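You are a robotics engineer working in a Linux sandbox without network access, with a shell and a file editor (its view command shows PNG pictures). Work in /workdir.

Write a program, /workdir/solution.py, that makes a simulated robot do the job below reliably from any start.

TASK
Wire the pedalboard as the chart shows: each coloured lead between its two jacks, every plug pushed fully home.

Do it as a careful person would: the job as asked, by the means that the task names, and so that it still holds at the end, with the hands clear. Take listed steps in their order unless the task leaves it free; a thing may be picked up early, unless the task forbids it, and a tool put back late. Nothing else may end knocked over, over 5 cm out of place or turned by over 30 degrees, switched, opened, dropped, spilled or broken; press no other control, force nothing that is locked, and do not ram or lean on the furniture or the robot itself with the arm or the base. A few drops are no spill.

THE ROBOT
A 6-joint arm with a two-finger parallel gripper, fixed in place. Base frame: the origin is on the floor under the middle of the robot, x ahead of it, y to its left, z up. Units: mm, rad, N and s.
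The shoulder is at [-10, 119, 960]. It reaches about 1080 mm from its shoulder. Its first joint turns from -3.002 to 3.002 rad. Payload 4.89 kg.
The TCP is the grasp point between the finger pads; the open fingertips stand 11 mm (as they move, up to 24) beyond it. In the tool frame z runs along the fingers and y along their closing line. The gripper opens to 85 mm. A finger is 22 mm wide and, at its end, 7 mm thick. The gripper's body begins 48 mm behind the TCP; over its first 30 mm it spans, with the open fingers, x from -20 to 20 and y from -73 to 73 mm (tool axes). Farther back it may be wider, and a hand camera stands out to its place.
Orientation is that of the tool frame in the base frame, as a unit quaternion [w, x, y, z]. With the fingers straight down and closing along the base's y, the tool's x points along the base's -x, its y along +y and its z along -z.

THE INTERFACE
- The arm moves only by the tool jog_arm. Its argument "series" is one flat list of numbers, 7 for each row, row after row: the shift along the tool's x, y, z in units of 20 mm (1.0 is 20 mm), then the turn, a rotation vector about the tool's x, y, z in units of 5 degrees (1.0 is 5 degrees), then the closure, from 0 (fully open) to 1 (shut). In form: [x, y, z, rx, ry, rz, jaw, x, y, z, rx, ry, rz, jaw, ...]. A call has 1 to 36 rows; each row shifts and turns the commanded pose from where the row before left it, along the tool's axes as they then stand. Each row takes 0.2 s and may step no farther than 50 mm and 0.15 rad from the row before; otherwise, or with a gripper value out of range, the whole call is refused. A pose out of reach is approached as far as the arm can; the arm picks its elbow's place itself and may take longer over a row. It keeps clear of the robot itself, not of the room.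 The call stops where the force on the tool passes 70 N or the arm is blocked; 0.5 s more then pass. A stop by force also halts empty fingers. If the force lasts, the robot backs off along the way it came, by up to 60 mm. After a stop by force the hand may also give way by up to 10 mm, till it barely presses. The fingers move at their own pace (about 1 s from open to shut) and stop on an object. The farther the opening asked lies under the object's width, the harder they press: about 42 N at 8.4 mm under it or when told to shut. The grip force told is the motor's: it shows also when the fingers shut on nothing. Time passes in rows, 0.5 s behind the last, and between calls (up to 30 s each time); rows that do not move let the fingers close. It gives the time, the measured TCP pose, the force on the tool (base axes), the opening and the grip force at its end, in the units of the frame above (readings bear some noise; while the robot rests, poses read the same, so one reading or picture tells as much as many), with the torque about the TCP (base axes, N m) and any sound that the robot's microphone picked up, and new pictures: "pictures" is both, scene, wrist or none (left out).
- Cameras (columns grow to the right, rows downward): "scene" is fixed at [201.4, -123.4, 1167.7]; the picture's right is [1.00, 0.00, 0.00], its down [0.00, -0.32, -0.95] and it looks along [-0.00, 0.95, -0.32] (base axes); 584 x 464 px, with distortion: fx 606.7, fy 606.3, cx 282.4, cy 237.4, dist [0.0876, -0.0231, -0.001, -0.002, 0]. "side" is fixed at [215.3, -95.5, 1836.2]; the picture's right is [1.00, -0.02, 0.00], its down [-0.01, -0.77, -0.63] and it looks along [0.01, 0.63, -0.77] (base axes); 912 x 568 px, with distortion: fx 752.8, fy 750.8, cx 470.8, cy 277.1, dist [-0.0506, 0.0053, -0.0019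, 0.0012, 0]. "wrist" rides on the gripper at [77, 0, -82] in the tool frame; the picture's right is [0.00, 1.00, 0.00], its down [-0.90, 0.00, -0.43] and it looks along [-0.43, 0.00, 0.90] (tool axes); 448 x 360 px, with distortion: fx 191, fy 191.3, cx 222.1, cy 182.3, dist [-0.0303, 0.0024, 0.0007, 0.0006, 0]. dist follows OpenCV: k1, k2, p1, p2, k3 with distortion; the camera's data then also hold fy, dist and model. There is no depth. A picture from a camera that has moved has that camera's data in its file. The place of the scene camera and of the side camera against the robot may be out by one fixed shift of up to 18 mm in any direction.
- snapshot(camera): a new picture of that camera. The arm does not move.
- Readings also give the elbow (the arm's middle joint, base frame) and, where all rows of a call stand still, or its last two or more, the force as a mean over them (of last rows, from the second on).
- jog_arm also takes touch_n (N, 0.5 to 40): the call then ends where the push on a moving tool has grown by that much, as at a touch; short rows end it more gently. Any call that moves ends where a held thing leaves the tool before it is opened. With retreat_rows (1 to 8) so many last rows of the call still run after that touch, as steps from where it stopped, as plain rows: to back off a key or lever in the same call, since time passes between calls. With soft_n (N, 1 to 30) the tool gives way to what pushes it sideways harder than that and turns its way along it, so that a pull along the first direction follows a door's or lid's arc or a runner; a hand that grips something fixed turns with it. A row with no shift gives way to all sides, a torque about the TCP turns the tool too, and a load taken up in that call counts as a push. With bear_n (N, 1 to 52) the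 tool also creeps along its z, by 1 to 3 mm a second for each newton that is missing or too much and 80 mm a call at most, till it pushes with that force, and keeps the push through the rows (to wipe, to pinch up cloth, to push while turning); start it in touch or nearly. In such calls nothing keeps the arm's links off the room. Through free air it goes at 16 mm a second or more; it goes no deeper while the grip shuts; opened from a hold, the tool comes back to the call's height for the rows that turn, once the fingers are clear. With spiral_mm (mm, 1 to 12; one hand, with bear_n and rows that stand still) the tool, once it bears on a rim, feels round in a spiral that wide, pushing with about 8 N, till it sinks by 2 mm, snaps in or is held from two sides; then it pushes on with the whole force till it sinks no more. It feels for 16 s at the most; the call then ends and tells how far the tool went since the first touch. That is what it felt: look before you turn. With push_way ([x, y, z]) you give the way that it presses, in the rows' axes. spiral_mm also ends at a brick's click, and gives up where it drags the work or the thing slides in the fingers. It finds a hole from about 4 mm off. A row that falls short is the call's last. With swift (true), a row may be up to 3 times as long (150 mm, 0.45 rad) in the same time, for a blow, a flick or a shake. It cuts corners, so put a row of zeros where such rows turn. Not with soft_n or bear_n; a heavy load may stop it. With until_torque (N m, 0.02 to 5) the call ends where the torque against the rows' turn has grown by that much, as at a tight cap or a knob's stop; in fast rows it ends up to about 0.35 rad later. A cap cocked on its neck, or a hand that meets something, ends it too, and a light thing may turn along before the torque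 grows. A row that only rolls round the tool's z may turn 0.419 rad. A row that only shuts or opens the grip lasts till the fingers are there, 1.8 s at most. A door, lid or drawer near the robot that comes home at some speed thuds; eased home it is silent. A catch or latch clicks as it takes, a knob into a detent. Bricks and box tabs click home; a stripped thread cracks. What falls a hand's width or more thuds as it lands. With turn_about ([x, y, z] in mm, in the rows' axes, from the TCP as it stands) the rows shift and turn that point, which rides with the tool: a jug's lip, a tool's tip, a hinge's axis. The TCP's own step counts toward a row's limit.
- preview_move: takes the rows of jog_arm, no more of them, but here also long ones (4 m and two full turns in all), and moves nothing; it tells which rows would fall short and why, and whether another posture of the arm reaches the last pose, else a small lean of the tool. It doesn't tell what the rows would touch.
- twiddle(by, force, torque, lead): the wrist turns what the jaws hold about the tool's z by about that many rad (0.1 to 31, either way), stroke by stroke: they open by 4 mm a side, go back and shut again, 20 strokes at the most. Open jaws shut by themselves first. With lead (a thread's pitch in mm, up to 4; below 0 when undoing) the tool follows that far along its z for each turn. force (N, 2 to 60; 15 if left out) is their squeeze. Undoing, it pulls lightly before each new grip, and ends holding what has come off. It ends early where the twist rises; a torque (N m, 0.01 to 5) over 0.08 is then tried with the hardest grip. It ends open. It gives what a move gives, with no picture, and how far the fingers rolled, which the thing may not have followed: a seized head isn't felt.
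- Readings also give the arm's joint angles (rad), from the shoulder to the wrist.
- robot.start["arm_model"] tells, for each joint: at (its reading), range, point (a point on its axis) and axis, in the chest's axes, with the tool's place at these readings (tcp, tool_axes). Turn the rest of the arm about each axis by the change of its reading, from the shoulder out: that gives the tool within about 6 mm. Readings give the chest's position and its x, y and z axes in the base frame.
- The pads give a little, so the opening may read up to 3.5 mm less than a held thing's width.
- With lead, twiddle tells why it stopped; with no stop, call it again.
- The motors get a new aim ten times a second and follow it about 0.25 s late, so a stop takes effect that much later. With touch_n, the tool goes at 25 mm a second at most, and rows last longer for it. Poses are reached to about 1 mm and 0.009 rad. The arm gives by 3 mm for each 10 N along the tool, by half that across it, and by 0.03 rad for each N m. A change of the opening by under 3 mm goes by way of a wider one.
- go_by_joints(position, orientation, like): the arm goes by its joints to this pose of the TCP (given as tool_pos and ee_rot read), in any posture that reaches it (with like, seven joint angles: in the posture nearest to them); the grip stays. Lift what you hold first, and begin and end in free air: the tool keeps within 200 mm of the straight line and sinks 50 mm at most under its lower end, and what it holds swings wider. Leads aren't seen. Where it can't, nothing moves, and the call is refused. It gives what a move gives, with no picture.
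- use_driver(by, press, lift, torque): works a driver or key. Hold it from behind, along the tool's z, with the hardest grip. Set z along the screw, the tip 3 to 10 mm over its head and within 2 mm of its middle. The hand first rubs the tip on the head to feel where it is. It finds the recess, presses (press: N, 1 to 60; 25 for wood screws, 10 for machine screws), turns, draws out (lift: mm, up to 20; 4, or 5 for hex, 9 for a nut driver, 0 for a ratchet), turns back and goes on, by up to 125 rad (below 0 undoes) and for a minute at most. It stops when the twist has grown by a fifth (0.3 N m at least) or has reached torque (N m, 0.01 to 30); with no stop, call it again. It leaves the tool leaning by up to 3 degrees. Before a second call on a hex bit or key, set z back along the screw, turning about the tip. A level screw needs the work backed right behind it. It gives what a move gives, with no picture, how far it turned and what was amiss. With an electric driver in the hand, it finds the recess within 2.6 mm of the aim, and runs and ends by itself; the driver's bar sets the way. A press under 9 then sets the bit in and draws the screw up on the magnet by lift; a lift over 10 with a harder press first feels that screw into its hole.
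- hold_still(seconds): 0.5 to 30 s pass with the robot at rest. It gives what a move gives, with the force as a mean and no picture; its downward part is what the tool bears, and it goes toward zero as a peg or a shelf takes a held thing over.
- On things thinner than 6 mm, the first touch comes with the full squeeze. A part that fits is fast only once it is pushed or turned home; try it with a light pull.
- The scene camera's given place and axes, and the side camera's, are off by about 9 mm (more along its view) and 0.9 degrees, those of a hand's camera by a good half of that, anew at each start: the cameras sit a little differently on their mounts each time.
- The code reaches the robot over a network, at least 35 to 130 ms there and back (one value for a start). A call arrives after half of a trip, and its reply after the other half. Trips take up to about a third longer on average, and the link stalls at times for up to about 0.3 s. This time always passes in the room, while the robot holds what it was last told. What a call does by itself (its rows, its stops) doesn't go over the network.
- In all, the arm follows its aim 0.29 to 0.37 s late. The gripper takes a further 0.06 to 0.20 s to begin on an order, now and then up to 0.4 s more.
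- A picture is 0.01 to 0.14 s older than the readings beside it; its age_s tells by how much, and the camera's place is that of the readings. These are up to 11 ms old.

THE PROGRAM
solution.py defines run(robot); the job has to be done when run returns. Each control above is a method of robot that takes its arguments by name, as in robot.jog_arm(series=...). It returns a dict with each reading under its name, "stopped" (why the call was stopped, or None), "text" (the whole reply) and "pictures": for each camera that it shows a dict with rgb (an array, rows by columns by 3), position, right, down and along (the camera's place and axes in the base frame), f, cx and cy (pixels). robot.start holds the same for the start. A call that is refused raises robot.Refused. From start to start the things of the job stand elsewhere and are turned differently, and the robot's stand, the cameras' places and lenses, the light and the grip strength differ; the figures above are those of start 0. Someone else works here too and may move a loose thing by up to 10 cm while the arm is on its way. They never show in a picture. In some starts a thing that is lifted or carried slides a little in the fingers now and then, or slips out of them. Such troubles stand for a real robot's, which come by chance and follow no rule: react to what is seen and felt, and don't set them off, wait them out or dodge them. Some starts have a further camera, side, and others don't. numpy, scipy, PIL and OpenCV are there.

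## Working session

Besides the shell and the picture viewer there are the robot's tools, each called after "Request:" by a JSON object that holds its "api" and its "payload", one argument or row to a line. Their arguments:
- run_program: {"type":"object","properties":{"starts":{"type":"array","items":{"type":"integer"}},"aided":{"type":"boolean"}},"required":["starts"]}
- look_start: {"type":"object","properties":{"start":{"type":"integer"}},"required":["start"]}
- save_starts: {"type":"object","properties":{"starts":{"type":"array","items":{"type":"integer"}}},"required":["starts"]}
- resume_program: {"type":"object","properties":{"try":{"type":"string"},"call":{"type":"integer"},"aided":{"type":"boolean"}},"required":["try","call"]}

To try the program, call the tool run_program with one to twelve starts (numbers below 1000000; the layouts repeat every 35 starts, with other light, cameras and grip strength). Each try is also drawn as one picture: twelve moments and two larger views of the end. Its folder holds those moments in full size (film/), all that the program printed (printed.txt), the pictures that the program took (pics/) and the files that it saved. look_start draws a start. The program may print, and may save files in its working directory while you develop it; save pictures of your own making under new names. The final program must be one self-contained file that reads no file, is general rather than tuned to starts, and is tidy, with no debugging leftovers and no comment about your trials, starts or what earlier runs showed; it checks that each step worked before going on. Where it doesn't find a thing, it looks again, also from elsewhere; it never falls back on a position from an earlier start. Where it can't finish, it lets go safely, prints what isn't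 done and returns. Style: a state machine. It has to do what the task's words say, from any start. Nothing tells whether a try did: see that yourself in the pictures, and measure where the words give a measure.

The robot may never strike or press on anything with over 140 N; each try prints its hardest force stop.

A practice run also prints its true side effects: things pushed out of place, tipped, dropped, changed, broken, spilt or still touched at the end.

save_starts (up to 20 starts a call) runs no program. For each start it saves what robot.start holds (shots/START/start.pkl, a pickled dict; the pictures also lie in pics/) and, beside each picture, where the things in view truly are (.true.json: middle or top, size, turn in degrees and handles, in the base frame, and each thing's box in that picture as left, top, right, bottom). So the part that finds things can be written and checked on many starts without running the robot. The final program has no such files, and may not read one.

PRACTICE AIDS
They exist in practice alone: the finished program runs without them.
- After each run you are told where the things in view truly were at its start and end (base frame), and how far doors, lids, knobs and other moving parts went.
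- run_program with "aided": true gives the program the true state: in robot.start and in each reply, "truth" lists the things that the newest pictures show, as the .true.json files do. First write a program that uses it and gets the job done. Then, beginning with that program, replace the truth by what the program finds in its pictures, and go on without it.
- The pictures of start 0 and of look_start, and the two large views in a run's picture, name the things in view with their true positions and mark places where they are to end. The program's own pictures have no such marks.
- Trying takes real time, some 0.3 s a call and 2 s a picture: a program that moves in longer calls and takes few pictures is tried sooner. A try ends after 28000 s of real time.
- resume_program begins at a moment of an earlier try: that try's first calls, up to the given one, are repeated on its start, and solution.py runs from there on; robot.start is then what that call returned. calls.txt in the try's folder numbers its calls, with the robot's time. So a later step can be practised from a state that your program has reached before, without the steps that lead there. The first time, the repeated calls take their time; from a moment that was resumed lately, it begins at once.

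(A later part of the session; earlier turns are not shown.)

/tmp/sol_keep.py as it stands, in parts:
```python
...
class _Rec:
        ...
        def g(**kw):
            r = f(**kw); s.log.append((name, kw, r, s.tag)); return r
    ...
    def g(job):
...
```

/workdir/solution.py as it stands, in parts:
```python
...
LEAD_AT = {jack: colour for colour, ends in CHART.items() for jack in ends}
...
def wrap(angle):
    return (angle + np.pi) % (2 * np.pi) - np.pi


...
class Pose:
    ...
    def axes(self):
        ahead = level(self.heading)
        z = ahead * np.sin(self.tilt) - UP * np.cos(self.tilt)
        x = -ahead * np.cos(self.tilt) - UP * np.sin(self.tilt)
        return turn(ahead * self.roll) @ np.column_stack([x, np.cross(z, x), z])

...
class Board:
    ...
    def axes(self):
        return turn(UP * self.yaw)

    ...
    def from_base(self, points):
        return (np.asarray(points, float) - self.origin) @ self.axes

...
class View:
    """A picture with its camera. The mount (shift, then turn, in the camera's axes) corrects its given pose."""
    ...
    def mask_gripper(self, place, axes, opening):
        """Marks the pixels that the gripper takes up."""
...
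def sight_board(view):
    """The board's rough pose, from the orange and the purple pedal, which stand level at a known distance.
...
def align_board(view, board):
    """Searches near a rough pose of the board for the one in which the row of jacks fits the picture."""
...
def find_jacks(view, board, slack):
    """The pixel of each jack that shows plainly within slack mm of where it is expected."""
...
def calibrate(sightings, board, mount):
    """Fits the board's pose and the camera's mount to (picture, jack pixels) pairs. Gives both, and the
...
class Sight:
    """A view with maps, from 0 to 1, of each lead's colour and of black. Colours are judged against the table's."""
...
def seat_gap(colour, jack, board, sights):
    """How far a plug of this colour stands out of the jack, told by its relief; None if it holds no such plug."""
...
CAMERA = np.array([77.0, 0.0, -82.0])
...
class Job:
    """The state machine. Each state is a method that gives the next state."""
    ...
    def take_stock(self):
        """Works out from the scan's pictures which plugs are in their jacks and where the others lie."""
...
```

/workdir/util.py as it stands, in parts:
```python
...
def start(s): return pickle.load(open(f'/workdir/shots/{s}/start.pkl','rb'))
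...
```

```bash
cd /workdir && export OMP_NUM_THREADS=1 OPENBLAS_NUM_THREADS=1 && ls runs/024_start355/pics | sed -n '5,14p' | paste -sd' ' && cat > t30.py <<'PY'
import sys,glob,json,re,os,numpy as np,cv2
sys.path.insert(0,'/workdir')
from solution import *
def load(f):
    p=json.load(open(f)); p['rgb']=cv2.imread(f[:-5]+'.png')[...,::-1].copy(); return p
for d in sorted(glob.glob('runs/'+sys.argv[1]+'*')):
    s=''.join('s' if 'snapshot' in l else 'j' for l in open(d+'/calls.txt'))
    F=sorted(glob.glob(d+'/pics/*_wrist.json')); allF=sorted(glob.glob(d+'/pics/*.json'))
    shots=[f for f in allF if not os.path.basename(f).startswith('000')]
    idx=[i for i,c in enumerate(s) if c=='s']; assert len(idx)==len(shots),(len(idx),len(shots))
    at=dict(zip(idx,shots))
    runs=[[at[i] for i in range(m.start(),m.end()) if i in at] for m in re.finditer(r'(?:js){7,}',s)]
    first=[load(f) for f in runs[0]]; P0=load(F[0]); C0=View(P0).axes
    board=next(filter(None,(sight_board(View(p)) for p in first[:2]))); k=2 if len(first)>17 else 1
    sv=first[-17:-9]; board=align_board(View(first[2]),board) or align_board(View(sv[0]),board); mount=np.zeros(6); S=[]
    for p in first[2:-9]:
        j=find_jacks(View(p,mount),board,7.0)
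        if len(j)>=3: S.append((p,j)); board,mount,_=calibrate(S,board,mount)
    T=np.array([[0,-0.9,-0.43],[1,0,0],[0,-0.43,0.9]]); T/=np.linalg.norm(T,axis=0)
    job=Job.__new__(Job); job.board=board; job.gaps=dict.fromkeys(LEAD_AT); job.home_gaps={}; job.loose={}
    out=[]
    for r in runs:
        job.sights=[]
        for f in r[-9:]:
            p=load(f); g=View(p); A=g.axes@T.T; v=View(p,mount); v.mask_gripper(g.place-A@CAMERA,A,85.); job.sights.append(Sight(v,board))
        if len(sys.argv)>2:
            job.take_stock()
            print('  ',os.path.basename(r[-1])[:3],sum(g is not None for g in job.gaps.values()),' '.join('%s(%.0f,%.0f,h%.0f)'%(p.colour[0],*board.from_base(p.middle)[:2],np.degrees(wrap(p.heading-board.heading))) for c in job.loose for p in job.loose[c]))
        else:
            job.gaps={j:seat_gap(c,j,board,job.sights) for j,c in LEAD_AT.items()}
            out.append(sum(g is not None for g in job.gaps.values()))
    print(d[5:],out,'last gaps',[None if g is None else round(float(g),1) for g in job.gaps.values()],flush=True)
PY
python t30.py 024_ 2>&1 | tail -14; python t30.py 024_start351 v 2>&1 | tail -15; python t30.py 024_start355 v 2>&1 | tail -15
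```

```text
000_wrist.json 000_wrist.png 001_scene.json 001_scene.png 004_wrist.json 004_wrist.png 007_wrist.json 007_wrist.png 010_wrist.json 010_wrist.png
024_start350 [0, 0, 0, 1, 2, 3, 4, 5, 6, 6, 7, 8] last gaps [-1.2, -0.8, -0.8, -0.7, -1.5, -2.0, -1.0, -0.6]
024_start351 [0, 0, 0, 1, 2, 2, 3, 4, 5, 6, 6, 7, 8] last gaps [-0.6, -0.4, -0.5, -0.5, -1.1, -2.1, -0.3, -0.3]
024_start352 [0, 0, 0, 1, 2, 3, 4, 5, 6, 6, 7, 8] last gaps [-0.6, -0.5, -0.3, -0.0, -1.5, -1.8, -0.7, 0.0]
024_start355 [0, 0, 0, 1, 2, 3, 4, 5, 6, 6, 6, 7, 8] last gaps [-1.0, -0.7, -0.7, -0.6, -1.5, -2.2, -0.5, -0.6]
024_start357 [0, 0, 1, 2, 3, 4, 5, 6, 6, 7, 8] last gaps [-0.7, -0.6, -0.2, 0.6, -1.1, -1.2, -0.5, -0.1]
024_start372 [0, 0, 0, 1, 2, 3, 4, 5, 6, 6, 7, 8] last gaps [-1.0, -0.1, -0.5, -0.5, -1.4, -2.3, -0.7, -0.6]
024_start373 [0, 0, 0, 1, 2, 3, 4, 5, 6, 6, 7, 8] last gaps [-1.4, -0.8, -0.9, 0.2, -1.4, -1.7, -0.7, -0.6]
024_start374 [0, 0, 0, 1, 2, 3, 4, 5, 6, 6, 7, 8] last gaps [-0.8, -0.2, -0.4, -0.0, -1.4, -1.8, -0.6, -0.3]
024_start375 [0, 0, 0, 1, 2, 3, 4, 5, 6, 6, 7, 8] last gaps [-0.6, -0.3, -0.2, -0.1, -1.1, -1.6, -0.6, -0.1]
024_start376 [0, 0, 0, 1, 2, 3, 4, 5, 6, 6, 7, 8] last gaps [-0.8, -0.2, -0.5, -0.2, -1.5, -1.5, -0.6, -0.1]
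024_start377 [0, 0, 0, 1, 2, 3, 4, 5, 6, 6, 7, 8] last gaps [-1.0, -0.6, -0.6, -0.7, -1.6, -1.9, -1.0, -0.6]
024_start378 [0, 0, 0, 1, 2, 3, 4, 5, 6, 6, 7, 8] last gaps [-1.0, -0.5, -0.3, -0.5, -1.2, -1.7, -0.4, -0.1]
   049 0 y(-13,-116,h14) y(45,-103,h14) w(148,-64,h-3) w(208,-68,h-3) b(196,-151,h-15) b(254,-167,h-15) r(-138,-137,h-7) r(-79,-144,h-7)
   089 0 y(-14,-116,h14) y(45,-103,h15) w(149,-63,h-3) w(208,-68,h-3) b(196,-151,h-15) b(254,-167,h-15) r(-241,-128,h11) r(-86,-142,h-40)
   127 0 y(-13,-116,h14) y(45,-103,h15) w(148,-64,h-3) w(208,-68,h-3) b(196,-151,h-16) b(254,-167,h-15) r(-242,-129,h9) r(-183,-128,h1)
   168 1 y(40,-94,h-59) w(148,-63,h-3) w(208,-68,h-3) b(196,-151,h-15) b(254,-167,h-15) r(-241,-129,h8) r(-183,-128,h1)
   209 2 w(148,-63,h-3) w(208,-68,h-3) b(196,-151,h-15) b(254,-167,h-15) r(-242,-128,h8) r(-183,-128,h1)
   244 2 w(148,-64,h-3) w(208,-68,h-3) b(218,-149,h16) b(309,-130,h1) r(-242,-129,h8) r(-184,-128,h1)
   288 3 w(170,-84,h-46) b(220,-148,h17) b(309,-130,h1) r(-241,-129,h8) r(-183,-128,h1)
   326 4 b(220,-148,h16) b(309,-130,h1) r(-241,-128,h9) r(-183,-128,h1)
   365 5 b(303,-121,h-64) r(-242,-129,h8) r(-183,-128,h1)
   406 6 r(-242,-129,h9) r(-183,-128,h1)
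   442 6 r(-160,-170,h47) r(1,-146,h-9)
   486 7 r(13,-132,h-63)
   526 8 
024_start351 [] last gaps [-0.6, -0.4, -0.5, -0.5, -1.1, -2.1, -0.3, -0.3]
   050 0 y(-66,-122,h-12) y(-14,-124,h-6) w(49,-149,h-21) w(105,-172,h-22) b(184,-173,h25) b(239,-149,h24) r(-183,-125,h20) r(-126,-106,h19)
   090 0 y(-76,-127,h-44) y(-26,-145,h-35) w(49,-149,h-21) w(105,-172,h-22) b(184,-173,h25) b(239,-149,h24) r(-243,-115,h18) r(-130,-85,h-5)
   129 0 y(-75,-120,h-46) y(-30,-149,h-42) w(49,-149,h-21) w(105,-172,h-22) b(184,-173,h25) b(239,-149,h24) r(-245,-113,h22) r(-225,-85,h34)
   172 1 y(7,-123,h-62) w(49,-149,h-21) w(105,-172,h-22) b(184,-173,h25) b(239,-149,h25) r(-249,-112,h45) r(-233,-74,h57)
   213 2 w(49,-149,h-21) w(105,-172,h-22) b(184,-173,h25) b(239,-149,h24) r(-245,-111,h58) r(-219,-79,h61)
   253 3 w(132,-158,h-77) b(184,-173,h25) b(239,-149,h24) r(-245,-111,h58) r(-220,-79,h62)
   291 4 b(184,-173,h26) b(239,-149,h25) r(-245,-111,h57) r(-220,-79,h62)
   331 5 b(255,-125,h-59) r(-245,-112,h57) r(-220,-79,h61)
   368 6 r(-245,-111,h58) r(-220,-79,h62)
   405 6 r(-200,-112,h60) r(-14,-114,h25)
   459 6 r(-190,-122,h31) r(-16,-113,h28)
   498 7 r(-17,-113,h27)
   537 8 
024_start355 [] last gaps [-1.0, -0.7, -0.7, -0.6, -1.5, -2.2, -0.5, -0.6]
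```

```bash
cd /workdir && awk 'NR>=383 && NR<=428 {d=$2-p; p=$2; printf "%s:%s(%.1f) ", $1, substr($4,1,1), d} NR==382{p=$2}' runs/024_start355/calls.txt; echo; echo "logged put-back for comparison:"; python - <<'PY'
import pickle
L=pickle.load(open('/workdir/runs/023_start324/log.pkl','rb'))
C=[e for e in L[1:] if e[0]!='note']
T=[float(l.split()[1]) for l in open('/workdir/runs/023_start324/calls.txt')]
print(' '.join(f"{C[i][3]}:{C[i][0][0]}({T[i]-T[i-1]:.1f})" for i in range(442,478)))
PY
ls runs/024_start355/film
```

```text
383:j(0.9) 384:j(2.6) 385:j(4.0) 386:j(2.0) 387:j(2.3) 388:j(2.3) 389:j(1.3) 390:j(2.0) 391:j(1.4) 392:j(3.4) 393:j(1.0) 394:j(1.7) 395:j(2.2) 396:j(1.9) 397:s(0.1) 398:j(1.8) 399:s(0.0) 400:j(1.8) 401:s(0.1) 402:j(1.8) 403:s(0.0) 404:j(1.8) 405:s(0.1) 406:j(1.8) 407:s(0.0) 408:j(1.8) 409:s(0.1) 410:j(1.8) 411:s(0.0) 412:j(1.8) 413:s(0.1) 414:j(7.4) 415:j(1.4) 416:s(0.1) 417:j(1.4) 418:j(2.0) 419:j(2.8) 420:j(1.9) 421:j(1.0) 422:j(1.1) 423:j(2.0) 424:j(2.0) 425:j(1.7) 426:j(1.0) 427:j(0.9) 428:j(2.8) 
logged put-back for comparison:
approach:j(6.0) approach:j(1.6) approach:s(0.1) grasp:j(1.4) grasp:j(1.9) grasp:j(0.9) grasp:j(2.9) grasp:j(1.8) lift:j(0.9) lift:j(1.3) lift:j(2.0) lift:s(0.1) carry:j(2.8) carry:j(1.7) carry:s(0.1) enter:j(0.9) enter:j(2.4) enter:j(1.1) enter:j(1.0) enter:j(2.1) enter:j(0.9) enter:j(0.9) enter:j(2.8) press:j(4.1) press:j(2.3) press:j(2.3) press:s(0.1) put_back:j(2.2) put_back:j(1.3) lay:j(2.2) lay:j(1.3) lay:j(3.2) release:j(1.0) release:j(1.5) release:j(2.2) scan:j(1.9)
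00_0s.png
01_33s.png
02_62s.png
03_100s.png
04_130s.png
05_190s.png
06_240s.png
07_333s.png
08_417s.png
09_573s.png
10_672s.png
11_750s.png
```

Request:
{"api": "run_program", "payload": {
  "starts": [379,381,384],
  "aided": false
}}

```text
start 379: the program ran to its end; ended at 770 s after 515 calls; force stops 0; side effects: none; picture: runs/025_start379/film.png
truly, at the start (base frame, mm): red patch lead middle [124.0, 567.0, 747.0]; red plug middle [19.0, 576.0, 747.0], turned 68.0 degrees; red plug middle [45.0, 630.0, 747.0], turned 68.0 degrees; blue patch lead middle [384.0, 813.0, 743.0]; blue plug middle [293.0, 861.0, 747.0], turned 45.0 degrees; blue plug middle [335.0, 904.0, 747.0], turned 45.0 degrees; yellow power lead middle [184.0, 611.0, 744.0]; yellow plug middle [111.0, 657.0, 746.0], turned 37.0 degrees; yellow plug middle [141.0, 697.0, 745.0], turned 45.0 degrees; white power lead middle [284.0, 753.0, 743.0]; white plug middle [198.0, 788.0, 745.0], turned 49.0 degrees; white plug middle [237.0, 834.0, 745.0], turned 49.0 degrees; brown mailer right inner wall middle [-109.0, 458.0, 741.0], turned to -0.0 degrees (shut 90.0, open 0.0); tuner box middle [-153.0, 577.0, 748.0], turned 50.0 degrees; brown mailer right wall top middle [-135.0, 432.0, 741.0], turned to -0.0 degrees (shut 90.0, open 0.0); brown mailer right outer wall middle [-162.0, 406.0, 741.0], turned to -0.0 degrees (shut 90.0, open 0.0)
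truly, at the end (base frame, mm): red patch lead middle [98.0, 724.0, 770.0]; red plug middle [-1.0, 710.0, 782.0], turned 46.0 degrees; red plug middle [119.0, 830.0, 782.0], turned 41.0 degrees; blue patch lead middle [263.0, 837.0, 768.0]; blue plug middle [170.0, 881.0, 782.0], turned 45.0 degrees; blue plug middle [219.0, 930.0, 782.0], turned 45.0 degrees; yellow power lead middle [80.0, 688.0, 769.0]; yellow plug middle [-20.0, 677.0, 782.0], turned 45.0 degrees; yellow plug middle [44.0, 740.0, 782.0], turned 46.0 degrees; white power lead middle [181.0, 755.0, 769.0]; white plug middle [89.0, 785.0, 782.0], turned 45.0 degrees; white plug middle [152.0, 848.0, 782.0], turned 45.0 degrees; tuner box middle [-153.0, 577.0, 748.0], turned 50.0 degrees; brown mailer right inner wall middle [-109.0, 458.0, 741.0], turned to -0.0 degrees (shut 90.0, open 0.0); wiring chart middle [-77.0, 995.0, 873.0], turned 48.0 degrees; brown mailer right wall top middle [-135.0, 432.0, 741.0], turned to -0.0 degrees (shut 90.0, open 0.0)
truly, parts that move: brown mailer right inner wall turns from 90 (shut) to 0 (open) degrees: -0 at the start, -0 to -0 on the way, -0 at the end; brown mailer right wall top turns from 90 (shut) to 0 (open) degrees: -0 at the start, -0 to -0 on the way, -0 at the end; brown mailer right outer wall turns from 90 (shut) to 0 (open) degrees: -0 at the start, -0 to -0 on the way, -0 at the end; brown mailer right lid wing turns from 90 (shut) to 0 (open) degrees: 0 at the start, 0 to 0 on the way, 0 at the end
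All leads are wired and pushed home.

start 381: the program ran to its end; ended at 799 s after 513 calls; force stops 0; side effects: none; picture: runs/025_start381/film.png
truly, at the start (base frame, mm): red patch lead middle [24.0, 441.0, 743.0]; red plug middle [-52.0, 512.0, 747.0], turned 30.0 degrees; red plug middle [0.0, 542.0, 747.0], turned 30.0 degrees; blue patch lead middle [374.0, 660.0, 743.0]; blue plug middle [271.0, 671.0, 747.0], turned 67.0 degrees; blue plug middle [294.0, 726.0, 747.0], turned 67.0 degrees; yellow power lead middle [95.0, 504.0, 743.0]; yellow plug middle [41.0, 580.0, 745.0], turned 17.0 degrees; yellow plug middle [99.0, 597.0, 745.0], turned 17.0 degrees; white power lead middle [232.0, 674.0, 743.0]; white plug middle [156.0, 698.0, 745.0], turned 72.0 degrees; white plug middle [175.0, 755.0, 745.0], turned 72.0 degrees
truly, at the end (base frame, mm): red patch lead middle [85.0, 601.0, 771.0]; red plug middle [-37.0, 604.0, 782.0], turned 45.0 degrees; red plug middle [83.0, 724.0, 782.0], turned 45.0 degrees; blue patch lead middle [227.0, 730.0, 767.0]; blue plug middle [134.0, 775.0, 782.0], turned 45.0 degrees; blue plug middle [183.0, 824.0, 782.0], turned 45.0 degrees; yellow power lead middle [36.0, 542.0, 763.0]; yellow plug middle [-55.0, 571.0, 782.0], turned 45.0 degrees; yellow plug middle [8.0, 634.0, 781.0], turned 46.0 degrees; white power lead middle [126.0, 639.0, 770.0]; white plug middle [53.0, 679.0, 782.0], turned 45.0 degrees; white plug middle [116.0, 742.0, 782.0], turned 45.0 degrees; tuner box middle [-188.0, 471.0, 748.0], turned 50.0 degrees; brown mailer right inner wall middle [-145.0, 352.0, 741.0], turned to -0.0 degrees (shut 90.0, open 0.0)
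truly, parts that move: brown mailer right inner wall turns from 90 (shut) to 0 (open) degrees: -0 at the start, -0 to -0 on the way, -0 at the end; brown mailer right wall top turns from 90 (shut) to 0 (open) degrees: -0 at the start, -0 to -0 on the way, -0 at the end; brown mailer right outer wall turns from 90 (shut) to 0 (open) degrees: -0 at the start, -0 to -0 on the way, -0 at the end
All leads are wired and pushed home.

start 384: the program ran to its end; ended at 699 s after 456 calls; force stops 0; side effects: none; picture: runs/025_start384/film.png
truly, at the start (base frame, mm): red patch lead middle [406.0, 441.0, 743.0]; red plug middle [375.0, 540.0, 747.0], turned 0.0 degrees; red plug middle [435.0, 540.0, 747.0], turned 0.0 degrees; blue patch lead middle [768.0, 486.0, 745.0]; blue plug middle [768.0, 590.0, 747.0], turned -15.0 degrees; blue plug middle [826.0, 572.0, 747.0], turned -18.0 degrees; yellow power lead middle [575.0, 445.0, 743.0]; yellow plug middle [516.0, 517.0, 745.0], turned 21.0 degrees; yellow plug middle [572.0, 538.0, 745.0], turned 21.0 degrees; white power lead middle [744.0, 495.0, 743.0]; white plug middle [663.0, 539.0, 745.0], turned 40.0 degrees; white plug middle [710.0, 586.0, 745.0], turned 40.0 degrees
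truly, at the end (base frame, mm): red patch lead middle [535.0, 564.0, 772.0]; red plug middle [451.0, 653.0, 782.0], turned 0.0 degrees; red plug middle [621.0, 653.0, 782.0], turned 0.0 degrees; blue patch lead middle [728.0, 555.0, 768.0]; blue plug middle [693.0, 653.0, 782.0], turned 0.0 degrees; blue plug middle [762.0, 653.0, 782.0], turned 0.0 degrees; yellow power lead middle [459.0, 557.0, 765.0]; yellow plug middle [415.0, 643.0, 782.0], turned 0.0 degrees; yellow plug middle [504.0, 642.0, 782.0], turned 0.0 degrees; white power lead middle [613.0, 557.0, 766.0]; white plug middle [568.0, 642.0, 782.0], turned 0.0 degrees; white plug middle [657.0, 642.0, 782.0], turned 0.0 degrees; tuner box middle [250.0, 666.0, 748.0], turned 5.0 degrees; brown mailer right inner wall middle [196.0, 551.0, 741.0], turned to -0.0 degrees (shut 90.0, open 0.0)
truly, parts that move: brown mailer right inner wall turns from 90 (shut) to 0 (open) degrees: -0 at the start, -0 to -0 on the way, -0 at the end; brown mailer right wall top turns from 90 (shut) to 0 (open) degrees: -0 at the start, -0 to -0 on the way, -0 at the end; brown mailer right outer wall turns from 90 (shut) to 0 (open) degrees: -0 at the start, -0 to -0 on the way, -0 at the end
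All leads are wired and pushed home.
```

```bash
cd /workdir && export OMP_NUM_THREADS=1 OPENBLAS_NUM_THREADS=1 && python t30.py 025_ 2>&1 | tail -3; python t30.py 025_start379 v | tail -15; python t30.py 025_start381 v | tail -16; python - <<'PY'
import glob,cv2,numpy as np
F=sorted(glob.glob('/workdir/runs/025_start379/pics/*_wrist.png'))[-9:]
ims=[cv2.resize(cv2.imread(F[i])[30:290,60:390][::-1,::-1],None,fx=2.6,fy=2.6,interpolation=cv2.INTER_CUBIC) for i in (3,5)]
cv2.imwrite('/workdir/v/end379.png',np.hstack(ims))
PY
```

```text
025_start379 [0, 0, 0, 1, 2, 3, 4, 5, 6, 6, 7, 7, 8, 8] last gaps [-1.5, -0.5, -0.5, -0.7, -1.5, -1.6, -0.7, -0.4]
025_start381 [0, 0, 0, 1, 2, 2, 2, 3, 4, 5, 6, 6, 7, 8] last gaps [-0.9, 0.4, -0.4, -0.5, -1.5, -1.8, -0.5, -0.4]
025_start384 [0, 0, 0, 1, 2, 3, 4, 5, 6, 6, 7, 8] last gaps [-1.1, 0.1, -0.4, -0.6, -1.6, -2.2, -1.1, -0.5]
   049 0 y(-43,-118,h-6) y(7,-112,h1) w(111,-87,h5) w(171,-83,h6) b(230,-113,h1) b(290,-113,h1) r(-160,-121,h23) r(-104,-101,h22)
   089 0 y(-70,-116,h-38) y(-19,-135,h-36) w(111,-87,h5) w(171,-83,h6) b(230,-113,h1) b(290,-113,h1) r(-244,-113,h26) r(-111,-71,h-15)
   127 0 y(-74,-114,h-41) y(-21,-136,h-41) w(111,-87,h5) w(171,-83,h6) b(230,-113,h1) b(290,-113,h1) r(-245,-112,h23) r(-206,-83,h23)
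   169 1 y(-15,-132,h-60) w(111,-87,h6) w(171,-83,h6) b(230,-113,h1) b(290,-113,h1) r(-246,-113,h22) r(-207,-83,h32)
   209 2 w(111,-87,h6) w(171,-83,h5) b(230,-114,h1) b(290,-113,h1) r(-240,-114,h52) r(-201,-79,h59)
   247 3 w(169,-78,h-46) b(230,-113,h1) b(290,-113,h1) r(-241,-114,h52) r(-201,-79,h59)
   290 4 b(230,-113,h1) b(290,-113,h1) r(-240,-114,h52) r(-201,-79,h59)
   328 5 b(289,-104,h-53) r(-241,-114,h52) r(-202,-78,h59)
   366 6 r(-240,-114,h52) r(-201,-78,h59)
   403 6 r(-188,-134,h60) r(1,-145,h-34)
   441 7 r(14,-144,h-32)
   497 7 r(119,-173,h-28)
   535 8 
   564 8 
025_start379 [] last gaps [-1.5, -0.5, -0.5, -0.7, -1.5, -1.6, -0.7, -0.4]
   050 0 y(-47,-75,h-27) y(6,-103,h-26) w(118,-72,h29) w(172,-45,h28) b(184,-182,h25) b(239,-160,h23) r(-163,-67,h-16) r(-105,-83,h-15)
   090 0 y(-47,-75,h-27) y(6,-103,h-27) w(118,-72,h29) w(172,-45,h28) b(184,-182,h25) b(239,-160,h23) r(-244,-85,h10) r(-108,-82,h-29)
   128 0 y(-47,-75,h-27) y(6,-103,h-27) w(118,-72,h28) w(171,-45,h29) b(184,-182,h25) b(239,-160,h23) r(-244,-85,h10) r(-186,-86,h3)
   170 1 y(6,-100,h-52) w(118,-72,h28) w(172,-45,h27) b(184,-182,h25) b(239,-160,h23) r(-244,-85,h9) r(-186,-86,h2)
   209 2 w(117,-72,h28) w(171,-45,h28) b(184,-182,h26) b(239,-160,h23) r(-244,-85,h10) r(-186,-86,h2)
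   247 2 w(118,-72,h28) w(172,-45,h28) b(185,-182,h32) b(317,-128,h1) r(-244,-85,h10) r(-186,-86,h3)
   285 2 w(118,-72,h28) w(171,-45,h28) b(279,-130,h1) b(317,-128,h1) r(-244,-85,h9) r(-186,-86,h2)
   323 3 w(135,-72,h-30) b(279,-129,h0) b(317,-128,h2) r(-244,-85,h9) r(-186,-86,h2)
   367 4 b(279,-129,h0) b(318,-128,h2) r(-244,-85,h10) r(-186,-86,h2)
   408 5 b(314,-116,h-63) r(-244,-85,h10) r(-186,-86,h3)
   445 6 r(-244,-85,h10) r(-186,-86,h2)
   479 6 r(-155,-174,h33) r(-19,-177,h-8)
   522 7 r(10,-153,h-73)
   562 8 
025_start381 [] last gaps [-0.9, 0.4, -0.4, -0.5, -1.5, -1.8, -0.5, -0.4]
```

View /workdir/v/end379.png

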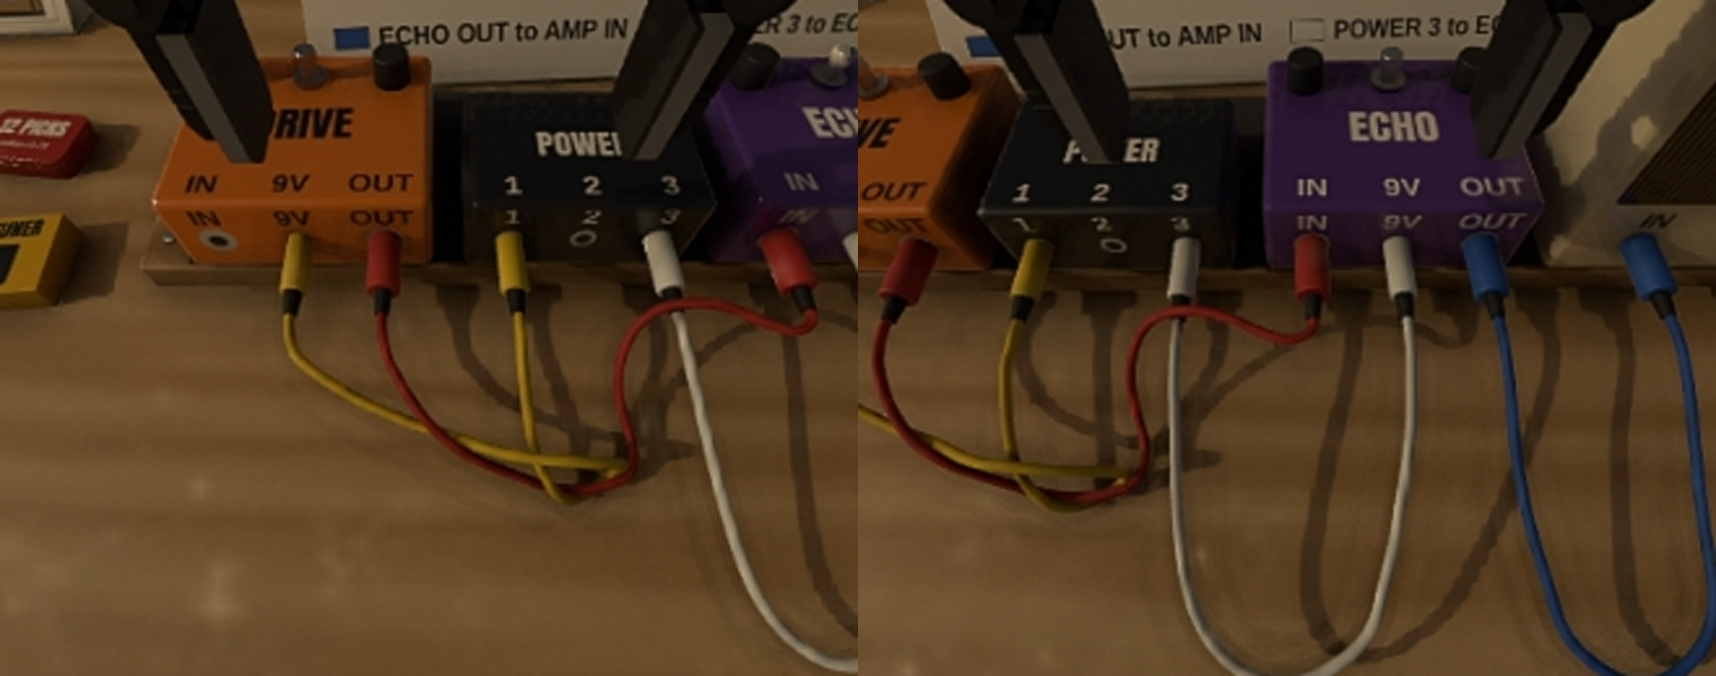

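```bash
cd /workdir && awk 'NR>=395 {d=$2-p; printf "%s:%s(%.1f) ", $1, substr($4,1,1), d} {p=$2}' runs/025_start379/calls.txt | fold -w 220; echo; cmp solution.py runs/025_start379/solution.py && md5sum solution.py
```

```text
395:j(1.7) 396:s(0.0) 397:j(5.4) 398:j(1.4) 399:s(0.1) 400:j(1.1) 401:j(1.9) 402:j(0.9) 403:j(0.9) 404:j(2.9) 405:j(1.8) 406:j(0.9) 407:j(1.1) 408:j(1.9) 409:j(2.1) 410:j(1.7) 411:j(0.8) 412:j(0.9) 413:j(1.1) 414:j(0.8) 
415:j(2.2) 416:j(0.8) 417:j(0.9) 418:j(2.0) 419:j(0.9) 420:j(0.9) 421:j(2.5) 422:j(4.1) 423:j(2.2) 424:j(2.3) 425:j(2.1) 426:j(1.3) 427:j(2.1) 428:j(1.3) 429:j(3.3) 430:j(0.8) 431:j(2.6) 432:j(2.0) 433:j(1.9) 434:s(0.1) 
435:j(1.7) 436:s(0.1) 437:j(1.7) 438:s(0.0) 439:j(1.7) 440:s(0.1) 441:j(1.7) 442:s(0.1) 443:j(1.7) 444:s(0.0) 445:j(1.7) 446:s(0.1) 447:j(1.7) 448:s(0.0) 449:j(1.7) 450:s(0.1) 451:j(7.4) 452:j(1.4) 453:s(0.1) 454:j(1.1) 
455:j(1.9) 456:j(0.9) 457:j(2.9) 458:j(1.9) 459:j(1.9) 460:j(2.0) 461:j(1.7) 462:j(0.9) 463:j(0.9) 464:j(2.7) 465:j(6.0) 466:j(0.9) 467:j(1.7) 468:j(1.5) 469:j(2.3) 470:s(0.0) 471:j(1.7) 472:s(0.1) 473:j(1.7) 474:s(0.1) 
475:j(1.7) 476:s(0.0) 477:j(1.7) 478:s(0.1) 479:j(1.7) 480:s(0.1) 481:j(1.7) 482:s(0.1) 483:j(1.7) 484:s(0.0) 485:j(1.7) 486:s(0.1) 487:j(6.1) 488:j(1.9) 489:j(2.9) 490:j(1.9) 491:j(2.3) 492:j(2.1) 493:j(1.9) 494:j(0.9) 
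495:j(1.5) 496:j(1.4) 497:j(2.1) 498:s(0.1) 499:j(1.7) 500:s(0.1) 501:j(1.7) 502:s(0.0) 503:j(1.8) 504:s(0.0) 505:j(1.7) 506:s(0.1) 507:j(1.7) 508:s(0.0) 509:j(1.7) 510:s(0.1) 511:j(1.7) 512:s(0.1) 513:j(1.7) 514:s(0.0) 
515:j(10.8) 
3d88dd47fa14d914fcb73d6628385628  solution.py
```

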